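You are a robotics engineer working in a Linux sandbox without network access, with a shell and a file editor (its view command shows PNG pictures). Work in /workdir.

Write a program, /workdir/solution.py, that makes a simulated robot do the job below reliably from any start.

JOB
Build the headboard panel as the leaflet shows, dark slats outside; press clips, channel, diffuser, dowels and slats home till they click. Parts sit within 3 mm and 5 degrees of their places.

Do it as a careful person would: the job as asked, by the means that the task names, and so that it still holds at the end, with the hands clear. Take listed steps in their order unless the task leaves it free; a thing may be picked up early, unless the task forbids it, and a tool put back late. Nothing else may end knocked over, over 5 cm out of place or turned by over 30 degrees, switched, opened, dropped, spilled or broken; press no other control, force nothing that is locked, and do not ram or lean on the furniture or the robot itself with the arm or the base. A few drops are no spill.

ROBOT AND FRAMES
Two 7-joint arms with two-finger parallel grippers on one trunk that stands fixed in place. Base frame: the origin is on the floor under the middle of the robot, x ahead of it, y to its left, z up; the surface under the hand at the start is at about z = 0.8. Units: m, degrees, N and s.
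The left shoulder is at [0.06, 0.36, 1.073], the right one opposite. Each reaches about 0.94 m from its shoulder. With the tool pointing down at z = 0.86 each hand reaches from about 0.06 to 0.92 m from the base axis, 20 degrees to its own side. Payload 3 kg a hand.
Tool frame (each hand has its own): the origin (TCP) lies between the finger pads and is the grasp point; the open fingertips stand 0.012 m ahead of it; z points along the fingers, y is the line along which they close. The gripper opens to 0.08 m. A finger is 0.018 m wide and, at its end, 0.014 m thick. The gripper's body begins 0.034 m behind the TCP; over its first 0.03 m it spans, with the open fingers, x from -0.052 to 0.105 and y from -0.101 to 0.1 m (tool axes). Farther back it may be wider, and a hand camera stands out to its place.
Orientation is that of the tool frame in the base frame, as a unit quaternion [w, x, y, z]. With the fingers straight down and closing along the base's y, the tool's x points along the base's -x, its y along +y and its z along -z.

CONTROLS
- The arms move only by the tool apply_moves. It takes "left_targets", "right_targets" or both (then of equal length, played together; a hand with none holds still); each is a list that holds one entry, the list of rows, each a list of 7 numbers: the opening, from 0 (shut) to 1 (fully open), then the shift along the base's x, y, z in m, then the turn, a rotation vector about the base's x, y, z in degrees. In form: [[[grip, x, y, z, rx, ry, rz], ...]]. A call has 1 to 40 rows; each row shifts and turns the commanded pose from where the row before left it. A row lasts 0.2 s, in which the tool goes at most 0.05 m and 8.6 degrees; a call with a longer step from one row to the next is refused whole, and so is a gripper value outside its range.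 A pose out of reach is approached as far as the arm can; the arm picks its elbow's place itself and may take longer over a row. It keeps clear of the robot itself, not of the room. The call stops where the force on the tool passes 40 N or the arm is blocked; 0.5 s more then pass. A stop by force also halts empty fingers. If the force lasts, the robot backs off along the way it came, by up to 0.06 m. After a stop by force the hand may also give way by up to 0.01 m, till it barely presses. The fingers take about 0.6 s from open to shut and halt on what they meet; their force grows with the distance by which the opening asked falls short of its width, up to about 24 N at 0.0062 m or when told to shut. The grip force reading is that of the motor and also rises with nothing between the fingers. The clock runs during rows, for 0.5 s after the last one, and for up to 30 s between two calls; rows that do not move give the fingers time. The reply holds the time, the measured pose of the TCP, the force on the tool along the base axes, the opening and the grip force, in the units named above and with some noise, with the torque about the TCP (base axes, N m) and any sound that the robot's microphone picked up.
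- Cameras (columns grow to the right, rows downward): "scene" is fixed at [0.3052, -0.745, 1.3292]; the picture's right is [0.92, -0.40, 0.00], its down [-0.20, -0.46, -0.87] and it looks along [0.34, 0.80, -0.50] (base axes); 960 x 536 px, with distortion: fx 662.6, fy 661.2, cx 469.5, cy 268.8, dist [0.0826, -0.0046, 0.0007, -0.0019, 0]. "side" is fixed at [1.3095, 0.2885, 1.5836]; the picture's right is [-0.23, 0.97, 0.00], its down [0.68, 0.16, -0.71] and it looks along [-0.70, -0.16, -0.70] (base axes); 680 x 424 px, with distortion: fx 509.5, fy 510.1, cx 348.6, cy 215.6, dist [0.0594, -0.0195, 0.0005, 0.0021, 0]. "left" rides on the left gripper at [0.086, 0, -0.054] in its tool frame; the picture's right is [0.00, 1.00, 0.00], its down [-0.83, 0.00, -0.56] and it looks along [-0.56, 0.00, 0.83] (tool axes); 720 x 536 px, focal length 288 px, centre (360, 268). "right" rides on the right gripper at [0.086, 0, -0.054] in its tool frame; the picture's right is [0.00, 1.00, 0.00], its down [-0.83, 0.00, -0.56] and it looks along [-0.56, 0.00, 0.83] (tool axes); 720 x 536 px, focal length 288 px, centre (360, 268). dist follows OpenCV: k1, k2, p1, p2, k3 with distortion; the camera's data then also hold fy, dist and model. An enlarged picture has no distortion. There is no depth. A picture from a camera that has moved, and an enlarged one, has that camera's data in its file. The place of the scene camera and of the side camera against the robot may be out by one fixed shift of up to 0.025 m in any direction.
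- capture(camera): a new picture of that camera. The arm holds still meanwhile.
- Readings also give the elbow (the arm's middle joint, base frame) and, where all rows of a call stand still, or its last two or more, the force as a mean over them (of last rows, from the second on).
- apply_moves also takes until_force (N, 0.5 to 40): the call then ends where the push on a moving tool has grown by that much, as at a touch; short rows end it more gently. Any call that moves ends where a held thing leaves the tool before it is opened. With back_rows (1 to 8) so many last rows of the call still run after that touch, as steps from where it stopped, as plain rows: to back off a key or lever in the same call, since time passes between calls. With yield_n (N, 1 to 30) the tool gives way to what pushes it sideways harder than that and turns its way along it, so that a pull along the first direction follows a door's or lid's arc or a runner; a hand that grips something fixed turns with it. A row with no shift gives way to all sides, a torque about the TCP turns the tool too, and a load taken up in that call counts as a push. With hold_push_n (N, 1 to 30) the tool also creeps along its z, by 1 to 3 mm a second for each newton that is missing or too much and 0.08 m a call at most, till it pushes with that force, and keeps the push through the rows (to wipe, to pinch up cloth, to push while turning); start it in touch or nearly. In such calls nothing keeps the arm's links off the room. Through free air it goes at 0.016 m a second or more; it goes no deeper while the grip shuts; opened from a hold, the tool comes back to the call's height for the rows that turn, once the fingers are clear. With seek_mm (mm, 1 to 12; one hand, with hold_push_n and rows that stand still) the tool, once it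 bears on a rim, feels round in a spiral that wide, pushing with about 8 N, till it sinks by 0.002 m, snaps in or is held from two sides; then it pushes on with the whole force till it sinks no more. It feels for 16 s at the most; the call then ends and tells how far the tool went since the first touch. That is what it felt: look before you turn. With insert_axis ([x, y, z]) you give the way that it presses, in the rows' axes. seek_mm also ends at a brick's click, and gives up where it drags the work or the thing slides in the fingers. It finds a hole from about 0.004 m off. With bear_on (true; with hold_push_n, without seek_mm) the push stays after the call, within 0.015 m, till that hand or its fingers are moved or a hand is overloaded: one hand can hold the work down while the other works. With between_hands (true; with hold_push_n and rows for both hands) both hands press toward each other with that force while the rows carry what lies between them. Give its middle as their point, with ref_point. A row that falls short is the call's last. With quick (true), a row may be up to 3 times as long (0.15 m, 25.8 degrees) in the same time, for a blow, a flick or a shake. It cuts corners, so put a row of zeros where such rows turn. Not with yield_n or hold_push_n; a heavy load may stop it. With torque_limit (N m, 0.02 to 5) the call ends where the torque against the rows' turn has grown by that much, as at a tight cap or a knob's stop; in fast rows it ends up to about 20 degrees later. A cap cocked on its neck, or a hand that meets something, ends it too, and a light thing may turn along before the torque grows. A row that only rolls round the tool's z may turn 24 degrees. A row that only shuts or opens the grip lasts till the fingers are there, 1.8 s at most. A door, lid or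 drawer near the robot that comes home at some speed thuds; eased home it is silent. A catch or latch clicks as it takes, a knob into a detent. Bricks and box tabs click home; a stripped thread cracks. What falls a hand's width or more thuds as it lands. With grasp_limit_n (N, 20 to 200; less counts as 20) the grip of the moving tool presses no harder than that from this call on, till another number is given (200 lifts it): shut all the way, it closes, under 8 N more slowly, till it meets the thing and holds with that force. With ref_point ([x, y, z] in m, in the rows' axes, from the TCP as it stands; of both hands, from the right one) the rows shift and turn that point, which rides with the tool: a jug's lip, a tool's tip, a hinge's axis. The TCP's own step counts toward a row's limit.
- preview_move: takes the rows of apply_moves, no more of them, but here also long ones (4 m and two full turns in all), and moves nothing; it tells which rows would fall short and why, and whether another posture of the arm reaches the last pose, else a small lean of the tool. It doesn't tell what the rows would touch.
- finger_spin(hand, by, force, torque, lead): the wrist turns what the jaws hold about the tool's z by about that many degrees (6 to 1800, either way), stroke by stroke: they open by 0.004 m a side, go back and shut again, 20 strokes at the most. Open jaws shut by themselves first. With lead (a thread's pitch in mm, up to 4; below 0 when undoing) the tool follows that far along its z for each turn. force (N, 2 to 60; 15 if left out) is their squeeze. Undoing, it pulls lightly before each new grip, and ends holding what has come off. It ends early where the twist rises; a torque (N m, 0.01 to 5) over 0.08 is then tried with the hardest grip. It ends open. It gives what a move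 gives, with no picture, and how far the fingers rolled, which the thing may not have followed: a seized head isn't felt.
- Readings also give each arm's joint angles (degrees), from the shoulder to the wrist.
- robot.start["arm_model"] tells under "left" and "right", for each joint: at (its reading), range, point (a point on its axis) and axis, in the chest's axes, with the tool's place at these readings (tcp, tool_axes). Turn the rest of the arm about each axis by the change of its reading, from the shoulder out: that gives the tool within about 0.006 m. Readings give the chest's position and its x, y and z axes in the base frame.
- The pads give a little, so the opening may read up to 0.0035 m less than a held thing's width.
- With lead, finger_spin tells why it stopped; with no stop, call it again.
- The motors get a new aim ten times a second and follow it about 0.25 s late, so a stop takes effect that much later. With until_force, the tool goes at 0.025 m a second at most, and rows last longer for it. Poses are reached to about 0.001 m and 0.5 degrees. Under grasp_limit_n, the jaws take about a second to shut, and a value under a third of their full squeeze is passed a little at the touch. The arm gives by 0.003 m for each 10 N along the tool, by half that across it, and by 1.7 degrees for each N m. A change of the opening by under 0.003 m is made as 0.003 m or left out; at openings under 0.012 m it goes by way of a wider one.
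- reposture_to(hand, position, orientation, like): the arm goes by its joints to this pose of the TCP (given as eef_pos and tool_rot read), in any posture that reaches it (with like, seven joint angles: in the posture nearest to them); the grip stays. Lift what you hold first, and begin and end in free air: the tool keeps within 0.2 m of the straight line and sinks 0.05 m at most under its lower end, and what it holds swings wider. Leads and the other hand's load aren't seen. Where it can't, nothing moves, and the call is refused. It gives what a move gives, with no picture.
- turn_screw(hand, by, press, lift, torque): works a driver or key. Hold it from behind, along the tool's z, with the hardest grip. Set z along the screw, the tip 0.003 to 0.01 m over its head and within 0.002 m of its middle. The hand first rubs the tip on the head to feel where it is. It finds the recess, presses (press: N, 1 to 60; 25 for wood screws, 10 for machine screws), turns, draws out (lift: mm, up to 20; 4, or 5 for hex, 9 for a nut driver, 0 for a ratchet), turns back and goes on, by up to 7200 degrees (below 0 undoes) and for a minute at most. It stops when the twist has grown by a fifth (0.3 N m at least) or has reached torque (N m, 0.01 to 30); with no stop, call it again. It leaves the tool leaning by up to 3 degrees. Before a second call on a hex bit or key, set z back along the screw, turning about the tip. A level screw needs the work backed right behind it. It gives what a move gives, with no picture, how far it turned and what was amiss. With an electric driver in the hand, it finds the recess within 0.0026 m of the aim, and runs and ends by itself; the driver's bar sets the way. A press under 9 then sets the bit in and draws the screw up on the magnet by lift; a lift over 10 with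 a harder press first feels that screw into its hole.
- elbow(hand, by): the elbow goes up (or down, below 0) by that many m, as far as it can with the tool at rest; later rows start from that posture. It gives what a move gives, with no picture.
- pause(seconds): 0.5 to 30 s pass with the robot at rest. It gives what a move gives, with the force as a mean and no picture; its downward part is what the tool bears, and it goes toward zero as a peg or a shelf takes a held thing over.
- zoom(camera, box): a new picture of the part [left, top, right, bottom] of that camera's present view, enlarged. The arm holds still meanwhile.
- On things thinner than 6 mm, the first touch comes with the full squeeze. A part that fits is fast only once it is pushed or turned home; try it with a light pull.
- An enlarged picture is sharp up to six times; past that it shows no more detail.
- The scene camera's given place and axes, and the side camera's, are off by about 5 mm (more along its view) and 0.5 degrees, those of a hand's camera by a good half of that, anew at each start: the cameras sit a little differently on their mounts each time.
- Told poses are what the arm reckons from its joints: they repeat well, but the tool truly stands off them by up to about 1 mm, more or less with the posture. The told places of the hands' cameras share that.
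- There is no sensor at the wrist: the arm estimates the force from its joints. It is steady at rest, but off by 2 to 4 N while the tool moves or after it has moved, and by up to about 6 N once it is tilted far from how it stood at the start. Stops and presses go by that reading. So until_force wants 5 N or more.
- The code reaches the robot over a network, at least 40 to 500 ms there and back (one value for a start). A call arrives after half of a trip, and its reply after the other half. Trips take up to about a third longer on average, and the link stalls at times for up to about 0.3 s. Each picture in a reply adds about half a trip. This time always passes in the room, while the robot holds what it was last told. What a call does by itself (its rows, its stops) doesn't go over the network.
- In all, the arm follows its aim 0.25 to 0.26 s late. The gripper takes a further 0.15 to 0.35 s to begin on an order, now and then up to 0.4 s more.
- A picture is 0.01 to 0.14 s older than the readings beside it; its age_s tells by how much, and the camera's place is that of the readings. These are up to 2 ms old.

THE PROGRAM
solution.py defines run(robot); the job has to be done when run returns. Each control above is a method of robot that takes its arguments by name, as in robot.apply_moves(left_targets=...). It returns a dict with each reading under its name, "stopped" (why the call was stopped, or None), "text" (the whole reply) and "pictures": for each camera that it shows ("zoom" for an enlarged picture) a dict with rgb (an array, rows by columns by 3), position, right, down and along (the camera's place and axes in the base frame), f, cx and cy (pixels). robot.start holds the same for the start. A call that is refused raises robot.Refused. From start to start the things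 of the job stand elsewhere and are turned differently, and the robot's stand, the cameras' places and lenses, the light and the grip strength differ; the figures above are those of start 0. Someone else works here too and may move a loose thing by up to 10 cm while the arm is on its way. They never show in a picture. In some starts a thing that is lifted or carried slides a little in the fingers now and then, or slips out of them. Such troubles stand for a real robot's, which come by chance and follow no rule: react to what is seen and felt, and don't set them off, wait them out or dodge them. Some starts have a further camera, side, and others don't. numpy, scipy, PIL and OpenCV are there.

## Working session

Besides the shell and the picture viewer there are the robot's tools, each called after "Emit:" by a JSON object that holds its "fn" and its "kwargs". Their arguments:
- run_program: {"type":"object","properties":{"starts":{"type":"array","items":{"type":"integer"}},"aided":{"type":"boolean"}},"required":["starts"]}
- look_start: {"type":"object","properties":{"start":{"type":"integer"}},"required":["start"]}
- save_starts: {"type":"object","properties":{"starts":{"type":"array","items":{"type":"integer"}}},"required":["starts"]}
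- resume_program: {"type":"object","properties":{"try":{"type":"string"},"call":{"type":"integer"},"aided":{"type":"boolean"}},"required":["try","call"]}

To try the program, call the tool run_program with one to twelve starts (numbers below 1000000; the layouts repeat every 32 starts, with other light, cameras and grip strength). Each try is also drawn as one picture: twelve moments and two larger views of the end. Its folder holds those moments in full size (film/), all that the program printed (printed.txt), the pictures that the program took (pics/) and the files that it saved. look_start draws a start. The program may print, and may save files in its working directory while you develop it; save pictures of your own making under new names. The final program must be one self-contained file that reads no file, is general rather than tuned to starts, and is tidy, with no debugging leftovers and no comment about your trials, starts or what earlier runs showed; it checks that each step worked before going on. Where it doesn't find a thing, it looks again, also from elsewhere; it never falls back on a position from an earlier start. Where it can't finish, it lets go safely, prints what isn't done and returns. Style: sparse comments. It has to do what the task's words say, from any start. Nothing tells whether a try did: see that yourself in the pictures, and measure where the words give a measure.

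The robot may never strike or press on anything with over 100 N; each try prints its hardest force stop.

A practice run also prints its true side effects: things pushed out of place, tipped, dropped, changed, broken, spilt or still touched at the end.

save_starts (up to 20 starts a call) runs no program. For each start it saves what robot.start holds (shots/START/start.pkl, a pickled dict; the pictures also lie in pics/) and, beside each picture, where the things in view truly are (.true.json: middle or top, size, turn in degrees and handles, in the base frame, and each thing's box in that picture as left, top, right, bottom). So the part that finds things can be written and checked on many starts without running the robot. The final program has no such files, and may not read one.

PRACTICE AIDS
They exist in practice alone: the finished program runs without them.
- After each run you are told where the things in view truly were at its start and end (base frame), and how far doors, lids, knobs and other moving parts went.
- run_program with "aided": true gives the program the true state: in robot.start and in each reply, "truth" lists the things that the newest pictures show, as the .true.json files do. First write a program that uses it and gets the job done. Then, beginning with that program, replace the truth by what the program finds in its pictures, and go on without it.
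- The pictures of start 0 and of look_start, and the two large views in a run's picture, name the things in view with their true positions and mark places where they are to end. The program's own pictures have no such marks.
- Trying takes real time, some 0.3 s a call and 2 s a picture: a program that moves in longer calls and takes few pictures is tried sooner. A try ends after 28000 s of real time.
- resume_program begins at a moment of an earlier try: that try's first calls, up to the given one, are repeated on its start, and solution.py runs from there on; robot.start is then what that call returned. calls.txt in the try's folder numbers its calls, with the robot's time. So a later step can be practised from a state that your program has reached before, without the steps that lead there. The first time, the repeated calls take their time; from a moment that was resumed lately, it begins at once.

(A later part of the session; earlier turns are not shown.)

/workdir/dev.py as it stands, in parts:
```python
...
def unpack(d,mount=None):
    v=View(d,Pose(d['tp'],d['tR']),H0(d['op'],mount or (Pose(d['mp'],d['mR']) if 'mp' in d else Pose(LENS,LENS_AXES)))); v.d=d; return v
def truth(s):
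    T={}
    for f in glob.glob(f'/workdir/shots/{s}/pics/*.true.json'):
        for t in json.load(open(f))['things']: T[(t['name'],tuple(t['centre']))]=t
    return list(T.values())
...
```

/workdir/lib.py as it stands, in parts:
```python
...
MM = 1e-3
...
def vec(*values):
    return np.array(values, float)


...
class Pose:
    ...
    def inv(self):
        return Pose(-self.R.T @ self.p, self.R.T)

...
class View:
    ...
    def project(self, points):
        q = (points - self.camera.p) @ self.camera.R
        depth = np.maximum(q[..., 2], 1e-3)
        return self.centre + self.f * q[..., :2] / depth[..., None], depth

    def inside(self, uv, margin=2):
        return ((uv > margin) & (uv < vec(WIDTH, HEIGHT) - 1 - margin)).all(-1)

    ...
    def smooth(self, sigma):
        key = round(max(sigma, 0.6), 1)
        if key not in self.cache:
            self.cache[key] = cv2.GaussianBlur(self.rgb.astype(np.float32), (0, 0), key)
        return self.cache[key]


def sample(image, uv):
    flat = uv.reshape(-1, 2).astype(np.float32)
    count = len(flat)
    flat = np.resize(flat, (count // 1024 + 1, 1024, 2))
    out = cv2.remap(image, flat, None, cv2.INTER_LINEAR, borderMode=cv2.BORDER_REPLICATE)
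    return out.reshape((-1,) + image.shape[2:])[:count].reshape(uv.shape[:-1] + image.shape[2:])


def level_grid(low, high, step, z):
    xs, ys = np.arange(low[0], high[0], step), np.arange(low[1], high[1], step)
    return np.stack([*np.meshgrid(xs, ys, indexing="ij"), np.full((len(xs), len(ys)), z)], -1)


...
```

View /workdir/start0/pics/000_scene.png

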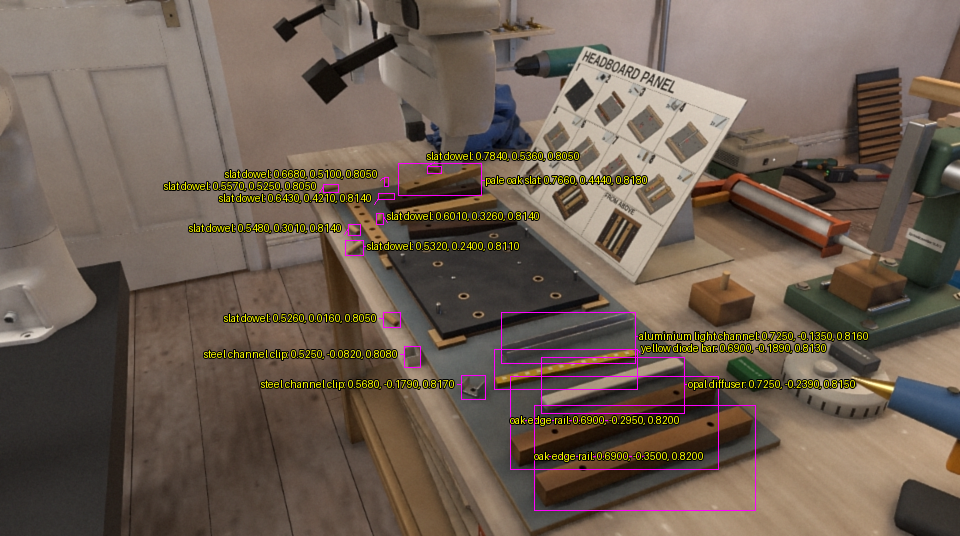

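Emit:
{"fn": "run_program", "kwargs": {"starts": [40,41,42,43,44,45,46,47]}}

```text
start 40: the program ran to its end; ended at 110 s after 90 calls; force stops 0; side effects: none; picture: runs/015_start40/film.png
truly, at the start (base frame, m): oak edge rail middle [0.64, -0.395, 0.82], turned 0.0 degrees; oak edge rail middle [0.691, -0.45, 0.82], turned 179.0 degrees; yellow diode bar middle [0.709, -0.297, 0.813], turned 85.0 degrees; steel channel clip middle [0.51, -0.445, 0.817], turned 63.0 degrees; steel channel clip middle [0.542, -0.324, 0.817], turned -136.0 degrees; aluminium light channel middle [0.675, -0.235, 0.816], turned -90.0 degrees; opal diffuser middle [0.675, -0.339, 0.815], turned -90.0 degrees; slat dowel middle [0.713, 0.403, 0.805], turned -118.0 degrees; slat dowel middle [0.512, 0.429, 0.805], turned -146.0 degrees; slat dowel middle [0.595, 0.41, 0.805], turned 132.0 degrees; slat dowel middle [0.647, 0.415, 0.805], turned 0.0 degrees; slat dowel middle [0.474, 0.207, 0.805], turned -61.0 degrees; slat dowel middle [0.47, 0.182, 0.805], turned 115.0 degrees; slat dowel middle [0.466, 0.221, 0.805], turned 115.0 degrees; slat dowel middle [0.482, 0.015, 0.805], turned -169.0 degrees; pale oak slat middle [0.675, 0.335, 0.818], turned -90.0 degrees
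truly, at the end (base frame, m): oak edge rail middle [0.64, -0.395, 0.82], turned 0.0 degrees; oak edge rail middle [0.691, -0.45, 0.82], turned 179.0 degrees; yellow diode bar middle [0.709, -0.297, 0.813], turned 85.0 degrees; steel channel clip middle [0.51, -0.445, 0.817], turned 63.0 degrees; steel channel clip middle [0.542, -0.324, 0.817], turned -136.0 degrees; aluminium light channel middle [0.675, -0.235, 0.816], turned -90.0 degrees; opal diffuser middle [0.675, -0.339, 0.815], turned -90.0 degrees; slat dowel middle [0.713, 0.403, 0.805], turned -118.0 degrees; slat dowel middle [0.512, 0.429, 0.805], turned -146.0 degrees; slat dowel middle [0.595, 0.41, 0.805], turned 132.0 degrees; slat dowel middle [0.647, 0.415, 0.805], turned 0.0 degrees; slat dowel middle [0.474, 0.207, 0.805], turned -61.0 degrees; slat dowel middle [0.47, 0.182, 0.805], turned 115.0 degrees; slat dowel middle [0.466, 0.221, 0.805], turned 115.0 degrees; slat dowel middle [0.482, 0.015, 0.805], turned -169.0 degrees; pale oak slat middle [0.675, 0.335, 0.818], turned -90.0 degrees
f 288.1 288.1 [640.2 -50.1 827.4] yaw 0.0 rv [0. 0.] [640.3 -51.1 827.5] yaw -0.1 rv [0. 0.]

start 41: the program ran to its end; ended at 118 s after 90 calls; force stops 0; side effects: none; picture: runs/015_start41/film.png
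truly, at the start (base frame, m): oak edge rail middle [0.69, -0.395, 0.82], turned 0.0 degrees; oak edge rail middle [0.69, -0.45, 0.82], turned 0.0 degrees; yellow diode bar middle [0.725, -0.265, 0.813], turned -89.0 degrees; steel channel clip middle [0.545, -0.232, 0.817], turned -65.0 degrees; steel channel clip middle [0.55, -0.3, 0.817], turned 58.0 degrees; aluminium light channel middle [0.725, -0.235, 0.816], turned -90.0 degrees; opal diffuser middle [0.725, -0.339, 0.815], turned -90.0 degrees; slat dowel middle [0.6, 0.428, 0.805], turned 78.0 degrees; slat dowel middle [0.818, 0.426, 0.805], turned 96.0 degrees; slat dowel middle [0.635, 0.374, 0.814], turned -99.0 degrees; slat dowel middle [0.556, 0.352, 0.814], turned -1.0 degrees; slat dowel middle [0.544, 0.156, 0.814], turned 38.0 degrees; slat dowel middle [0.519, 0.331, 0.805], turned -79.0 degrees; slat dowel middle [0.53, 0.191, 0.805], turned 173.0 degrees; slat dowel middle [0.517, -0.078, 0.805], turned -117.0 degrees; pale oak slat middle [0.725, 0.335, 0.818], turned -90.0 degrees
truly, at the end (base frame, m): oak edge rail middle [0.69, -0.395, 0.82], turned 0.0 degrees; oak edge rail middle [0.69, -0.45, 0.82], turned 0.0 degrees; yellow diode bar middle [0.725, -0.265, 0.813], turned -89.0 degrees; steel channel clip middle [0.545, -0.232, 0.817], turned -65.0 degrees; steel channel clip middle [0.55, -0.3, 0.817], turned 58.0 degrees; aluminium light channel middle [0.725, -0.235, 0.816], turned -90.0 degrees; opal diffuser middle [0.725, -0.339, 0.815], turned -90.0 degrees; slat dowel middle [0.6, 0.428, 0.805], turned 78.0 degrees; slat dowel middle [0.818, 0.426, 0.805], turned 96.0 degrees; slat dowel middle [0.635, 0.374, 0.814], turned -99.0 degrees; slat dowel middle [0.556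, 0.352, 0.814], turned -1.0 degrees; slat dowel middle [0.544, 0.156, 0.814], turned 38.0 degrees; slat dowel middle [0.519, 0.331, 0.805], turned -79.0 degrees; slat dowel middle [0.53, 0.191, 0.805], turned 173.0 degrees; slat dowel middle [0.517, -0.078, 0.805], turned -117.0 degrees; pale oak slat middle [0.725, 0.335, 0.818], turned -90.0 degrees
f 288.1 288.1 [690.3 -49.8 827. ] yaw 0.1 rv [0. 0.] [690.  -49.9 827.1] yaw 0.1 rv [0. 0.]

start 42: the program ran to its end; ended at 127 s after 90 calls; force stops 0; side effects: none; picture: runs/015_start42/film.png
truly, at the start (base frame, m): oak edge rail middle [0.54, -0.245, 0.82], turned 0.0 degrees; oak edge rail middle [0.54, -0.3, 0.82], turned 0.0 degrees; yellow diode bar middle [0.575, -0.137, 0.813], turned -90.0 degrees; steel channel clip middle [0.425, -0.104, 0.817], turned 114.0 degrees; steel channel clip middle [0.408, -0.153, 0.817], turned 65.0 degrees; aluminium light channel middle [0.575, -0.085, 0.816], turned -90.0 degrees; opal diffuser middle [0.602, -0.188, 0.815], turned 99.0 degrees; slat dowel middle [0.528, 0.601, 0.805], turned 43.0 degrees; slat dowel middle [0.492, 0.562, 0.805], turned 48.0 degrees; slat dowel middle [0.562, 0.552, 0.805], turned -110.0 degrees; slat dowel middle [0.371, 0.433, 0.805], turned -39.0 degrees; slat dowel middle [0.456, 0.317, 0.814], turned -56.0 degrees; slat dowel middle [0.394, 0.126, 0.814], turned -73.0 degrees; slat dowel middle [0.4, 0.332, 0.814], turned -39.0 degrees; slat dowel middle [0.379, -0.051, 0.809], turned 136.0 degrees; pale oak slat middle [0.646, 0.549, 0.817], turned 7.0 degrees
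truly, at the end (base frame, m): oak edge rail middle [0.54, -0.245, 0.82], turned 0.0 degrees; oak edge rail middle [0.54, -0.3, 0.82], turned 0.0 degrees; yellow diode bar middle [0.575, -0.137, 0.813], turned -90.0 degrees; steel channel clip middle [0.425, -0.104, 0.817], turned 114.0 degrees; steel channel clip middle [0.408, -0.153, 0.817], turned 65.0 degrees; aluminium light channel middle [0.575, -0.085, 0.816], turned -90.0 degrees; opal diffuser middle [0.602, -0.188, 0.815], turned 99.0 degrees; slat dowel middle [0.528, 0.601, 0.805], turned 43.0 degrees; slat dowel middle [0.492, 0.562, 0.805], turned 48.0 degrees; slat dowel middle [0.562, 0.552, 0.805], turned -110.0 degrees; slat dowel middle [0.371, 0.433, 0.805], turned -39.0 degrees; slat dowel middle [0.456, 0.317, 0.814], turned -56.0 degrees; slat dowel middle [0.394, 0.126, 0.814], turned -73.0 degrees; slat dowel middle [0.4, 0.332, 0.814], turned -39.0 degrees; slat dowel middle [0.379, -0.051, 0.809], turned 136.0 degrees; pale oak slat middle [0.646, 0.549, 0.817], turned 7.0 degrees
f 288.1 288.1 [539.6 100.3 826.6] yaw 0.1 rv [0. 0.] [539.7 101.  825.9] yaw 0.4 rv [0. 0.]

start 43: the program ran to its end; ended at 120 s after 90 calls; force stops 0; side effects: none; picture: runs/015_start43/film.png
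truly, at the start (base frame, m): oak edge rail middle [0.49, -0.295, 0.82], turned 0.0 degrees; oak edge rail middle [0.49, -0.35, 0.82], turned 0.0 degrees; yellow diode bar middle [0.525, -0.187, 0.813], turned -90.0 degrees; steel channel clip middle [0.402, -0.147, 0.817], turned 166.0 degrees; steel channel clip middle [0.398, -0.246, 0.817], turned 42.0 degrees; aluminium light channel middle [0.525, -0.135, 0.816], turned -90.0 degrees; opal diffuser middle [0.525, -0.239, 0.815], turned -90.0 degrees; slat dowel middle [0.345, 0.533, 0.805], turned -50.0 degrees; slat dowel middle [0.404, 0.536, 0.805], turned -134.0 degrees; slat dowel middle [0.349, 0.399, 0.814], turned -21.0 degrees; slat dowel middle [0.342, 0.476, 0.814], turned -46.0 degrees; slat dowel middle [0.313, 0.226, 0.805], turned -24.0 degrees; slat dowel middle [0.352, 0.24, 0.814], turned -25.0 degrees; slat dowel middle [0.345, 0.011, 0.814], turned -14.0 degrees; slat dowel middle [0.412, 0.198, 0.814], turned -53.0 degrees; pale oak slat middle [0.56, 0.471, 0.818], turned -116.0 degrees
truly, at the end (base frame, m): oak edge rail middle [0.49, -0.295, 0.82], turned 0.0 degrees; oak edge rail middle [0.49, -0.35, 0.82], turned 0.0 degrees; yellow diode bar middle [0.525, -0.187, 0.813], turned -90.0 degrees; steel channel clip middle [0.402, -0.147, 0.817], turned 166.0 degrees; steel channel clip middle [0.398, -0.246, 0.817], turned 42.0 degrees; aluminium light channel middle [0.525, -0.135, 0.816], turned -90.0 degrees; opal diffuser middle [0.525, -0.239, 0.815], turned -90.0 degrees; slat dowel middle [0.345, 0.533, 0.805], turned -50.0 degrees; slat dowel middle [0.404, 0.536, 0.805], turned -134.0 degrees; slat dowel middle [0.349, 0.399, 0.814], turned -21.0 degrees; slat dowel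 middle [0.342, 0.476, 0.814], turned -46.0 degrees; slat dowel middle [0.313, 0.226, 0.805], turned -24.0 degrees; slat dowel middle [0.352, 0.24, 0.814], turned -25.0 degrees; slat dowel middle [0.345, 0.011, 0.814], turned -14.0 degrees; slat dowel middle [0.412, 0.198, 0.814], turned -53.0 degrees; pale oak slat middle [0.56, 0.471, 0.818], turned -116.0 degrees
f 288.1 288.1 [490.1  49.9 827.2] yaw 0.0 rv [0. 0.] [490.7  50.1 828. ] yaw -0.1 rv [0. 0.]

start 44: the program ran to its end; ended at 108 s after 90 calls; force stops 0; side effects: none; picture: runs/015_start44/film.png
truly, at the start (base frame, m): oak edge rail middle [0.54, -0.345, 0.82], turned 0.0 degrees; oak edge rail middle [0.54, -0.4, 0.82], turned 0.0 degrees; yellow diode bar middle [0.575, -0.237, 0.813], turned -90.0 degrees; steel channel clip middle [0.452, -0.195, 0.817], turned -79.0 degrees; steel channel clip middle [0.429, -0.237, 0.817], turned -87.0 degrees; aluminium light channel middle [0.575, -0.185, 0.816], turned -90.0 degrees; opal diffuser middle [0.575, -0.289, 0.815], turned -90.0 degrees; slat dowel middle [0.395, 0.475, 0.805], turned -107.0 degrees; slat dowel middle [0.441, 0.467, 0.805], turned -124.0 degrees; slat dowel middle [0.461, 0.384, 0.814], turned -74.0 degrees; slat dowel middle [0.491, 0.476, 0.805], turned 114.0 degrees; slat dowel middle [0.447, 0.187, 0.814], turned 13.0 degrees; slat dowel middle [0.378, 0.399, 0.805], turned 173.0 degrees; slat dowel middle [0.399, -0.093, 0.814], turned -5.0 degrees; slat dowel middle [0.368, 0.037, 0.805], turned 54.0 degrees; pale oak slat middle [0.552, 0.476, 0.815], turned -6.0 degrees
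truly, at the end (base frame, m): oak edge rail middle [0.54, -0.345, 0.82], turned 0.0 degrees; oak edge rail middle [0.54, -0.4, 0.82], turned 0.0 degrees; yellow diode bar middle [0.575, -0.237, 0.813], turned -90.0 degrees; steel channel clip middle [0.452, -0.195, 0.817], turned -79.0 degrees; steel channel clip middle [0.429, -0.237, 0.817], turned -87.0 degrees; aluminium light channel middle [0.575, -0.185, 0.816], turned -90.0 degrees; opal diffuser middle [0.575, -0.289, 0.815], turned -90.0 degrees; slat dowel middle [0.395, 0.475, 0.805], turned -107.0 degrees; slat dowel middle [0.441, 0.467, 0.805], turned -124.0 degrees; slat dowel middle [0.461, 0.384, 0.814], turned -74.0 degrees; slat dowel middle [0.491, 0.476, 0.805], turned 114.0 degrees; slat dowel middle [0.447, 0.187, 0.814], turned 13.0 degrees; slat dowel middle [0.378, 0.399, 0.805], turned 173.0 degrees; slat dowel middle [0.399, -0.093, 0.814], turned -5.0 degrees; slat dowel middle [0.368, 0.037, 0.805], turned 54.0 degrees; pale oak slat middle [0.552, 0.476, 0.815], turned -6.0 degrees
f 288.1 288.1 [540.    0.6 826.8] yaw -0.0 rv [0. 0.] [540.3   0.7 827.8] yaw 0.1 rv [0. 0.]

start 45: the program ran to its end; ended at 120 s after 90 calls; force stops 0; side effects: none; picture: runs/015_start45/film.png
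truly, at the start (base frame, m): oak edge rail middle [0.64, -0.295, 0.82], turned 0.0 degrees; oak edge rail middle [0.605, -0.383, 0.82], turned 157.0 degrees; yellow diode bar middle [0.675, -0.187, 0.813], turned -90.0 degrees; steel channel clip middle [0.518, -0.11, 0.817], turned -48.0 degrees; steel channel clip middle [0.502, -0.238, 0.817], turned 19.0 degrees; aluminium light channel middle [0.675, -0.135, 0.816], turned -90.0 degrees; opal diffuser middle [0.675, -0.239, 0.815], turned -90.0 degrees; slat dowel middle [0.576, 0.518, 0.805], turned -17.0 degrees; slat dowel middle [0.47, 0.458, 0.805], turned 148.0 degrees; slat dowel middle [0.611, 0.478, 0.814], turned -20.0 degrees; slat dowel middle [0.47, 0.345, 0.805], turned -170.0 degrees; slat dowel middle [0.55, 0.211, 0.814], turned -15.0 degrees; slat dowel middle [0.497, 0.319, 0.814], turned -16.0 degrees; slat dowel middle [0.465, 0.254, 0.805], turned 131.0 degrees; slat dowel middle [0.499, 0.215, 0.814], turned -32.0 degrees; pale oak slat middle [0.822, 0.545, 0.814], turned 17.0 degrees
truly, at the end (base frame, m): oak edge rail middle [0.64, -0.295, 0.82], turned 0.0 degrees; oak edge rail middle [0.605, -0.383, 0.82], turned 157.0 degrees; yellow diode bar middle [0.675, -0.187, 0.813], turned -90.0 degrees; steel channel clip middle [0.518, -0.11, 0.817], turned -48.0 degrees; steel channel clip middle [0.502, -0.238, 0.817], turned 19.0 degrees; aluminium light channel middle [0.675, -0.135, 0.816], turned -90.0 degrees; opal diffuser middle [0.675, -0.239, 0.815], turned -90.0 degrees; slat dowel middle [0.576, 0.518, 0.805], turned -17.0 degrees; slat dowel middle [0.47, 0.458, 0.805], turned 148.0 degrees; slat dowel middle [0.611, 0.478, 0.814], turned -20.0 degrees; slat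 dowel middle [0.47, 0.345, 0.805], turned -170.0 degrees; slat dowel middle [0.55, 0.211, 0.814], turned -15.0 degrees; slat dowel middle [0.497, 0.319, 0.814], turned -16.0 degrees; slat dowel middle [0.465, 0.254, 0.805], turned 131.0 degrees; slat dowel middle [0.499, 0.215, 0.814], turned -32.0 degrees; pale oak slat middle [0.822, 0.545, 0.814], turned 17.0 degrees
f 288.1 288.1 [639.7  49.9 826. ] yaw -0.0 rv [0. 0.] [639.8  49.9 826.9] yaw -0.0 rv [0. 0.]

start 46: the program ran to its end; ended at 118 s after 90 calls; force stops 0; side effects: none; picture: runs/015_start46/film.png
truly, at the start (base frame, m): oak edge rail middle [0.64, -0.395, 0.82], turned 0.0 degrees; oak edge rail middle [0.64, -0.45, 0.82], turned 0.0 degrees; yellow diode bar middle [0.675, -0.287, 0.813], turned -90.0 degrees; steel channel clip middle [0.506, -0.263, 0.817], turned 120.0 degrees; steel channel clip middle [0.503, -0.341, 0.817], turned 39.0 degrees; aluminium light channel middle [0.675, -0.235, 0.816], turned -90.0 degrees; opal diffuser middle [0.675, -0.339, 0.815], turned -90.0 degrees; slat dowel middle [0.601, 0.428, 0.805], turned -38.0 degrees; slat dowel middle [0.733, 0.417, 0.805], turned -134.0 degrees; slat dowel middle [0.484, 0.386, 0.805], turned 108.0 degrees; slat dowel middle [0.722, 0.302, 0.814], turned -86.0 degrees; slat dowel middle [0.55, 0.2, 0.814], turned 23.0 degrees; slat dowel middle [0.502, 0.053, 0.814], turned 15.0 degrees; slat dowel middle [0.48, 0.045, 0.805], turned -178.0 degrees; slat dowel middle [0.559, 0.101, 0.814], turned -87.0 degrees; pale oak slat middle [0.675, 0.335, 0.818], turned -90.0 degrees
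truly, at the end (base frame, m): oak edge rail middle [0.64, -0.395, 0.82], turned 0.0 degrees; oak edge rail middle [0.64, -0.45, 0.82], turned 0.0 degrees; yellow diode bar middle [0.675, -0.287, 0.813], turned -90.0 degrees; steel channel clip middle [0.506, -0.263, 0.817], turned 120.0 degrees; steel channel clip middle [0.503, -0.341, 0.817], turned 39.0 degrees; aluminium light channel middle [0.675, -0.235, 0.816], turned -90.0 degrees; opal diffuser middle [0.675, -0.339, 0.815], turned -90.0 degrees; slat dowel middle [0.601, 0.428, 0.805], turned -38.0 degrees; slat dowel middle [0.733, 0.417, 0.805], turned -134.0 degrees; slat dowel middle [0.484, 0.386, 0.805], turned 108.0 degrees; slat dowel middle [0.722, 0.302, 0.814], turned -86.0 degrees; slat dowel middle [0.55, 0.2, 0.814], turned 23.0 degrees; slat dowel middle [0.502, 0.053, 0.814], turned 15.0 degrees; slat dowel middle [0.48, 0.045, 0.805], turned -178.0 degrees; slat dowel middle [0.559, 0.101, 0.814], turned -87.0 degrees; pale oak slat middle [0.675, 0.335, 0.818], turned -90.0 degrees
f 288.1 288.1 [640.  -50.  827.5] yaw -0.0 rv [0. 0.] [639.3 -49.3 827.2] yaw -0.0 rv [0. 0.]

start 47: the program ran to its end; ended at 107 s after 90 calls; force stops 0; side effects: none; picture: runs/015_start47/film.png
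truly, at the start (base frame, m): oak edge rail middle [0.64, -0.295, 0.82], turned 0.0 degrees; oak edge rail middle [0.64, -0.35, 0.82], turned 0.0 degrees; yellow diode bar middle [0.675, -0.187, 0.813], turned -90.0 degrees; steel channel clip middle [0.503, -0.133, 0.817], turned -91.0 degrees; steel channel clip middle [0.51, -0.235, 0.817], turned 27.0 degrees; aluminium light channel middle [0.675, -0.135, 0.816], turned -90.0 degrees; opal diffuser middle [0.675, -0.239, 0.815], turned -90.0 degrees; slat dowel middle [0.512, 0.518, 0.805], turned 122.0 degrees; slat dowel middle [0.577, 0.513, 0.805], turned 153.0 degrees; slat dowel middle [0.493, 0.416, 0.814], turned 156.0 degrees; slat dowel middle [0.579, 0.461, 0.814], turned -20.0 degrees; slat dowel middle [0.536, 0.191, 0.814], turned -91.0 degrees; slat dowel middle [0.472, 0.415, 0.805], turned -148.0 degrees; slat dowel middle [0.477, 0.191, 0.805], turned 172.0 degrees; slat dowel middle [0.499, 0.022, 0.814], turned -115.0 degrees; pale oak slat middle [0.744, 0.51, 0.809], turned 89.0 degrees
truly, at the end (base frame, m): oak edge rail middle [0.64, -0.295, 0.82], turned 0.0 degrees; oak edge rail middle [0.64, -0.35, 0.82], turned 0.0 degrees; yellow diode bar middle [0.675, -0.187, 0.813], turned -90.0 degrees; steel channel clip middle [0.503, -0.133, 0.817], turned -91.0 degrees; steel channel clip middle [0.51, -0.235, 0.817], turned 27.0 degrees; aluminium light channel middle [0.675, -0.135, 0.816], turned -90.0 degrees; opal diffuser middle [0.675, -0.239, 0.815], turned -90.0 degrees; slat dowel middle [0.512, 0.518, 0.805], turned 122.0 degrees; slat dowel middle [0.577, 0.513, 0.805], turned 153.0 degrees; slat dowel middle [0.493, 0.416, 0.814], turned 156.0 degrees; slat dowel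 middle [0.579, 0.461, 0.814], turned -20.0 degrees; slat dowel middle [0.536, 0.191, 0.814], turned -91.0 degrees; slat dowel middle [0.472, 0.415, 0.805], turned -148.0 degrees; slat dowel middle [0.477, 0.191, 0.805], turned 172.0 degrees; slat dowel middle [0.499, 0.022, 0.814], turned -115.0 degrees; pale oak slat middle [0.744, 0.51, 0.809], turned 89.0 degrees
f 288.1 288.1 [640.4  50.  827.4] yaw -0.1 rv [0. 0.] [640.5  50.7 827.8] yaw 0.0 rv [0. 0.]
```

```bash
cd /workdir && cat montage.py && cat > sv.py <<'E'
from dev import *
def load(s):
    d=sorted(glob.glob('/workdir/runs/*_start%d'%s))[0]
    D=pickle.load(open(d+'/D.pkl','rb')); C=pickle.load(open(d+'/calib.pkl','rb'))
    B={'left':Pose(*C[0][2:]),'right':Pose(*C[1][2:])}
    V=[]
    for x in D:
        v=unpack(x); b=B[x['hand']].inv(); v.tool=b@v.tool; v.camera=b@v.camera; V.append(v)
    return V,B
def tr(s,B):
    out=[]
    b=Pose((B['left'].p+B['right'].p)/2)
    for t in truth(s%32):
        out.append((t['name'],vec(*t['centre'])-b.p,t['yaw'],t['size']))
    return out
E
python3 -c "
from sv import *
from PIL import Image
V,B=load(32)
W=np.vstack([np.hstack([V[i].rgb for i in r]) for r in ((0,1,3),(6,7,9))])
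Image.fromarray(W).save('m.png')
for t in tr(32,B): print(t)
"
```

```text
import sys, numpy as np
from PIL import Image, ImageDraw
def montage(files, cols, out, w=None):
    ims=[Image.open(f).convert('RGB') if isinstance(f,str) else Image.fromarray(f) for f in files]
    w=w or ims[0].width
    ims=[i.resize((w,int(i.height*w/i.width)),Image.LANCZOS) for i in ims]
    h=max(i.height for i in ims)
    rows=(len(ims)+cols-1)//cols
    M=Image.new('RGB',(w*cols,h*rows))
    for k,i in enumerate(ims):
        if isinstance(files[k],str): ImageDraw.Draw(i).text((3,3),files[k][-34:],fill=(255,255,0))
        M.paste(i,((k%cols)*w,(k//cols)*h))
    M.save(out)
if __name__=='__main__':
    montage(sys.argv[4:],int(sys.argv[2]),sys.argv[1],int(sys.argv[3]))
('oak edge rail', array([ 0.  , -0.34, -0.01]), 0.0, [0.25, 0.022, 0.022])
('oak edge rail', array([ 0.  , -0.4 , -0.01]), 0.0, [0.25, 0.022, 0.022])
('yellow diode bar', array([ 0.  , -0.24, -0.01]), -96.0, [0.012, 0.186, 0.008])
('steel channel clip', array([-0.16, -0.13, -0.02]), -97.0, [0.023, 0.016, 0.016])
('steel channel clip', array([-0.12, -0.23, -0.01]), -54.0, [0.023, 0.016, 0.016])
('aluminium light channel', array([ 0.04, -0.18, -0.01]), -90.0, [0.018, 0.19, 0.015])
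('opal diffuser', array([ 0.04, -0.29, -0.01]), -90.0, [0.018, 0.19, 0.013])
('slat dowel', array([-0.13,  0.48, -0.02]), 105.0, [0.01, 0.01, 0.03])
('slat dowel', array([ 0.09,  0.49, -0.02]), 42.0, [0.01, 0.01, 0.03])
('slat dowel', array([-0.05,  0.37, -0.01]), 80.0, [0.01, 0.01, 0.03])
('slat dowel', array([-0.02,  0.46, -0.02]), 162.0, [0.01, 0.01, 0.03])
('slat dowel', array([-0.16,  0.19, -0.02]), 143.0, [0.01, 0.01, 0.03])
('slat dowel', array([-0.14,  0.25, -0.01]), 14.0, [0.01, 0.01, 0.03])
('slat dowel', array([-0.09,  0.28, -0.01]), -22.0, [0.01, 0.01, 0.03])
('slat dowel', array([-0.16, -0.03, -0.02]), 16.0, [0.01, 0.01, 0.03])
('pale oak slat', array([ 0.08,  0.39, -0.01]), 106.0, [0.03, 0.19, 0.018])
```

View /workdir/m.png

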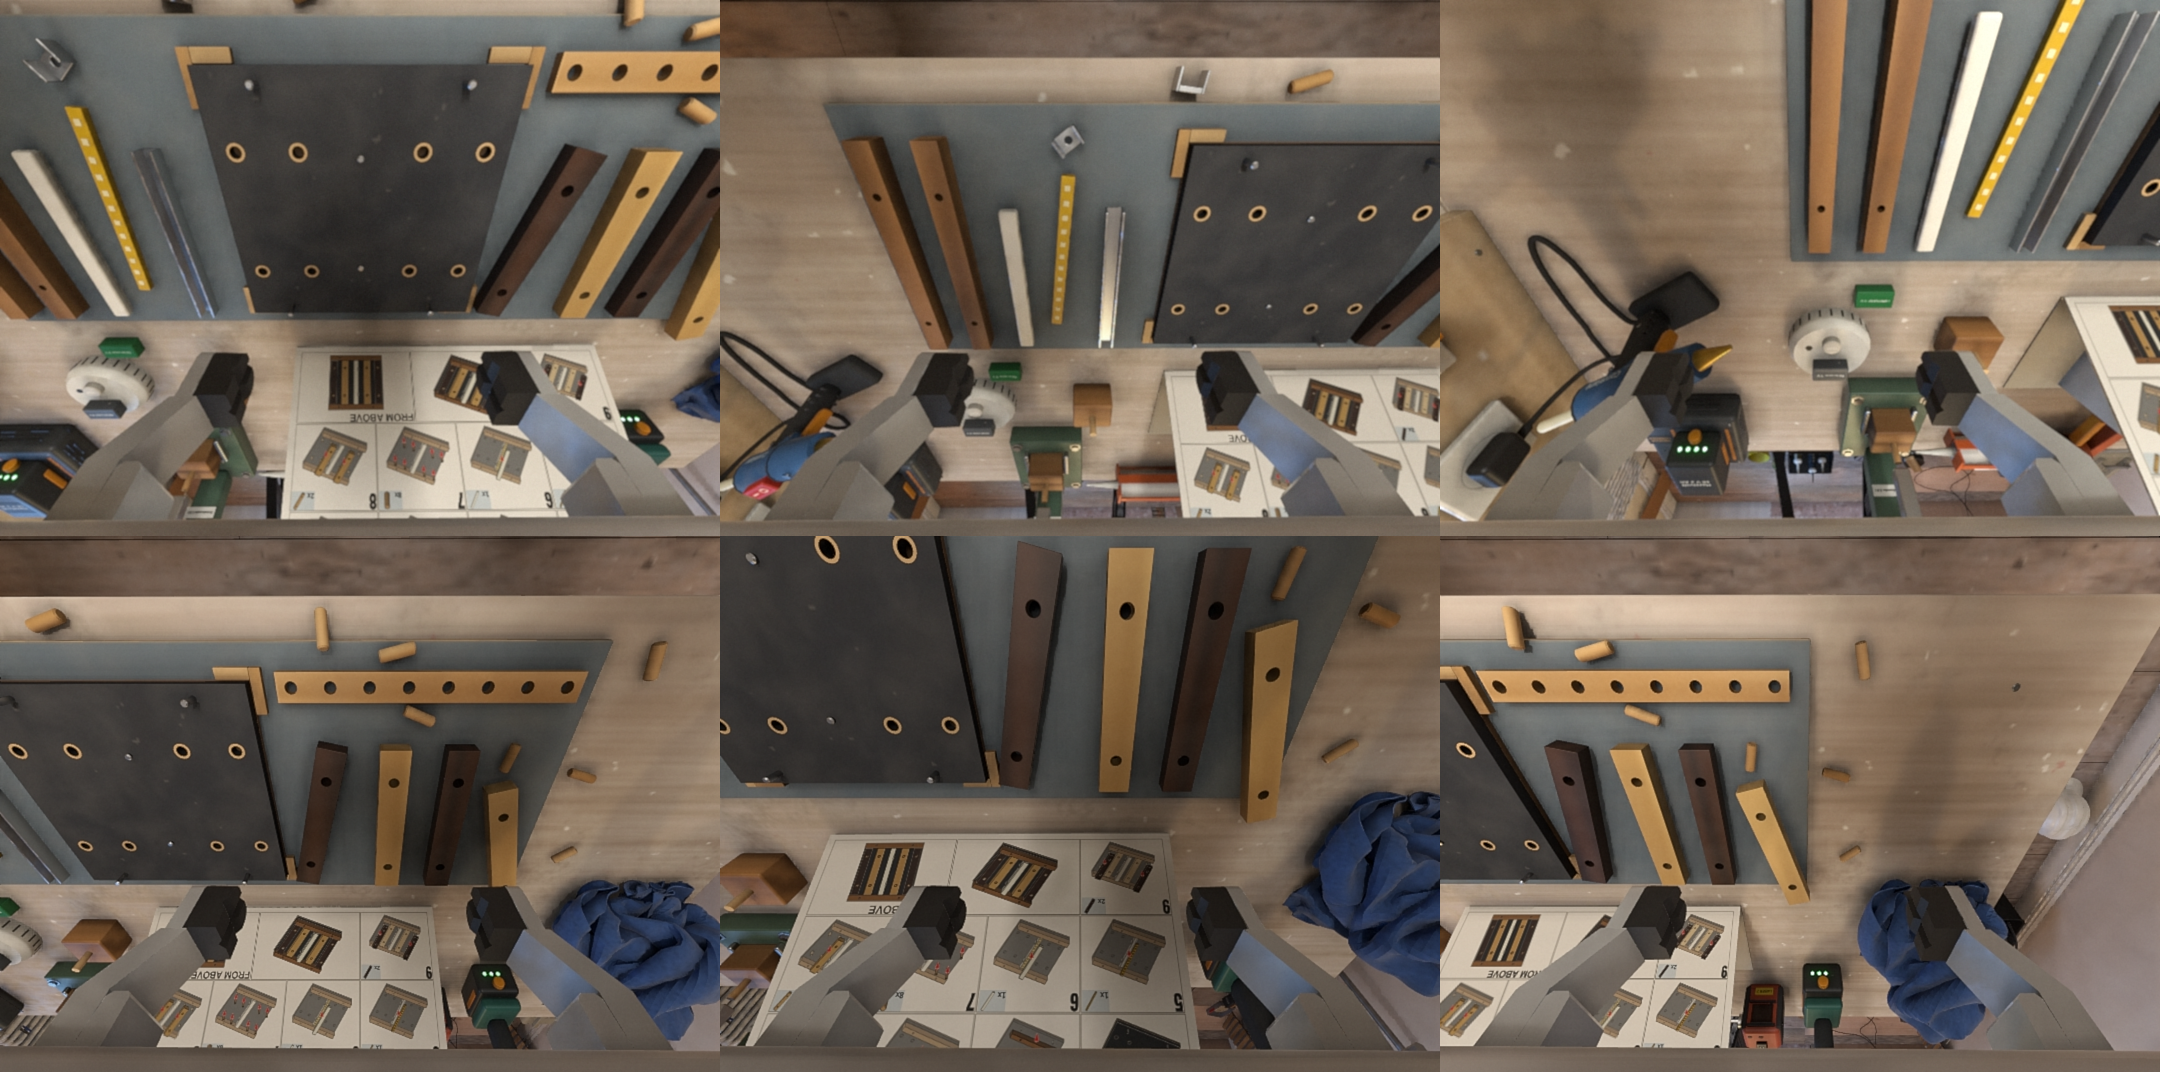

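```bash
cd /workdir
cat > t.py <<'E'
from sv import *
from PIL import Image
def ortho(V,z,step=1.5*MM):
    g=level_grid((-.2,-.62),(.3,.62),step,z); out=[]
    for v in V:
        uv=v.project(g)[0]; ok=v.inside(uv)&(uv[...,1]<345)
        im=sample(v.smooth(.6),uv); im[~ok]=np.nan; out.append(im)
    return np.nan_to_num(np.nanmedian(out,0)).astype(np.uint8)
ims=[]
for s in map(int,sys.argv[1:]):
    V,B=load(s); ims.append(ortho(V,-.005)[::-1,::-1])
Image.fromarray(np.vstack([np.hstack(ims[i:i+2]) for i in range(0,len(ims),2)])).save('m.png')
E
python3 -W ignore t.py 32 33 34 35 36 37 38 39; cp m.png m2.png;  python3 -W ignore t.py 40 41 42 43 44 45 46 47
```

```text
(no output)
```

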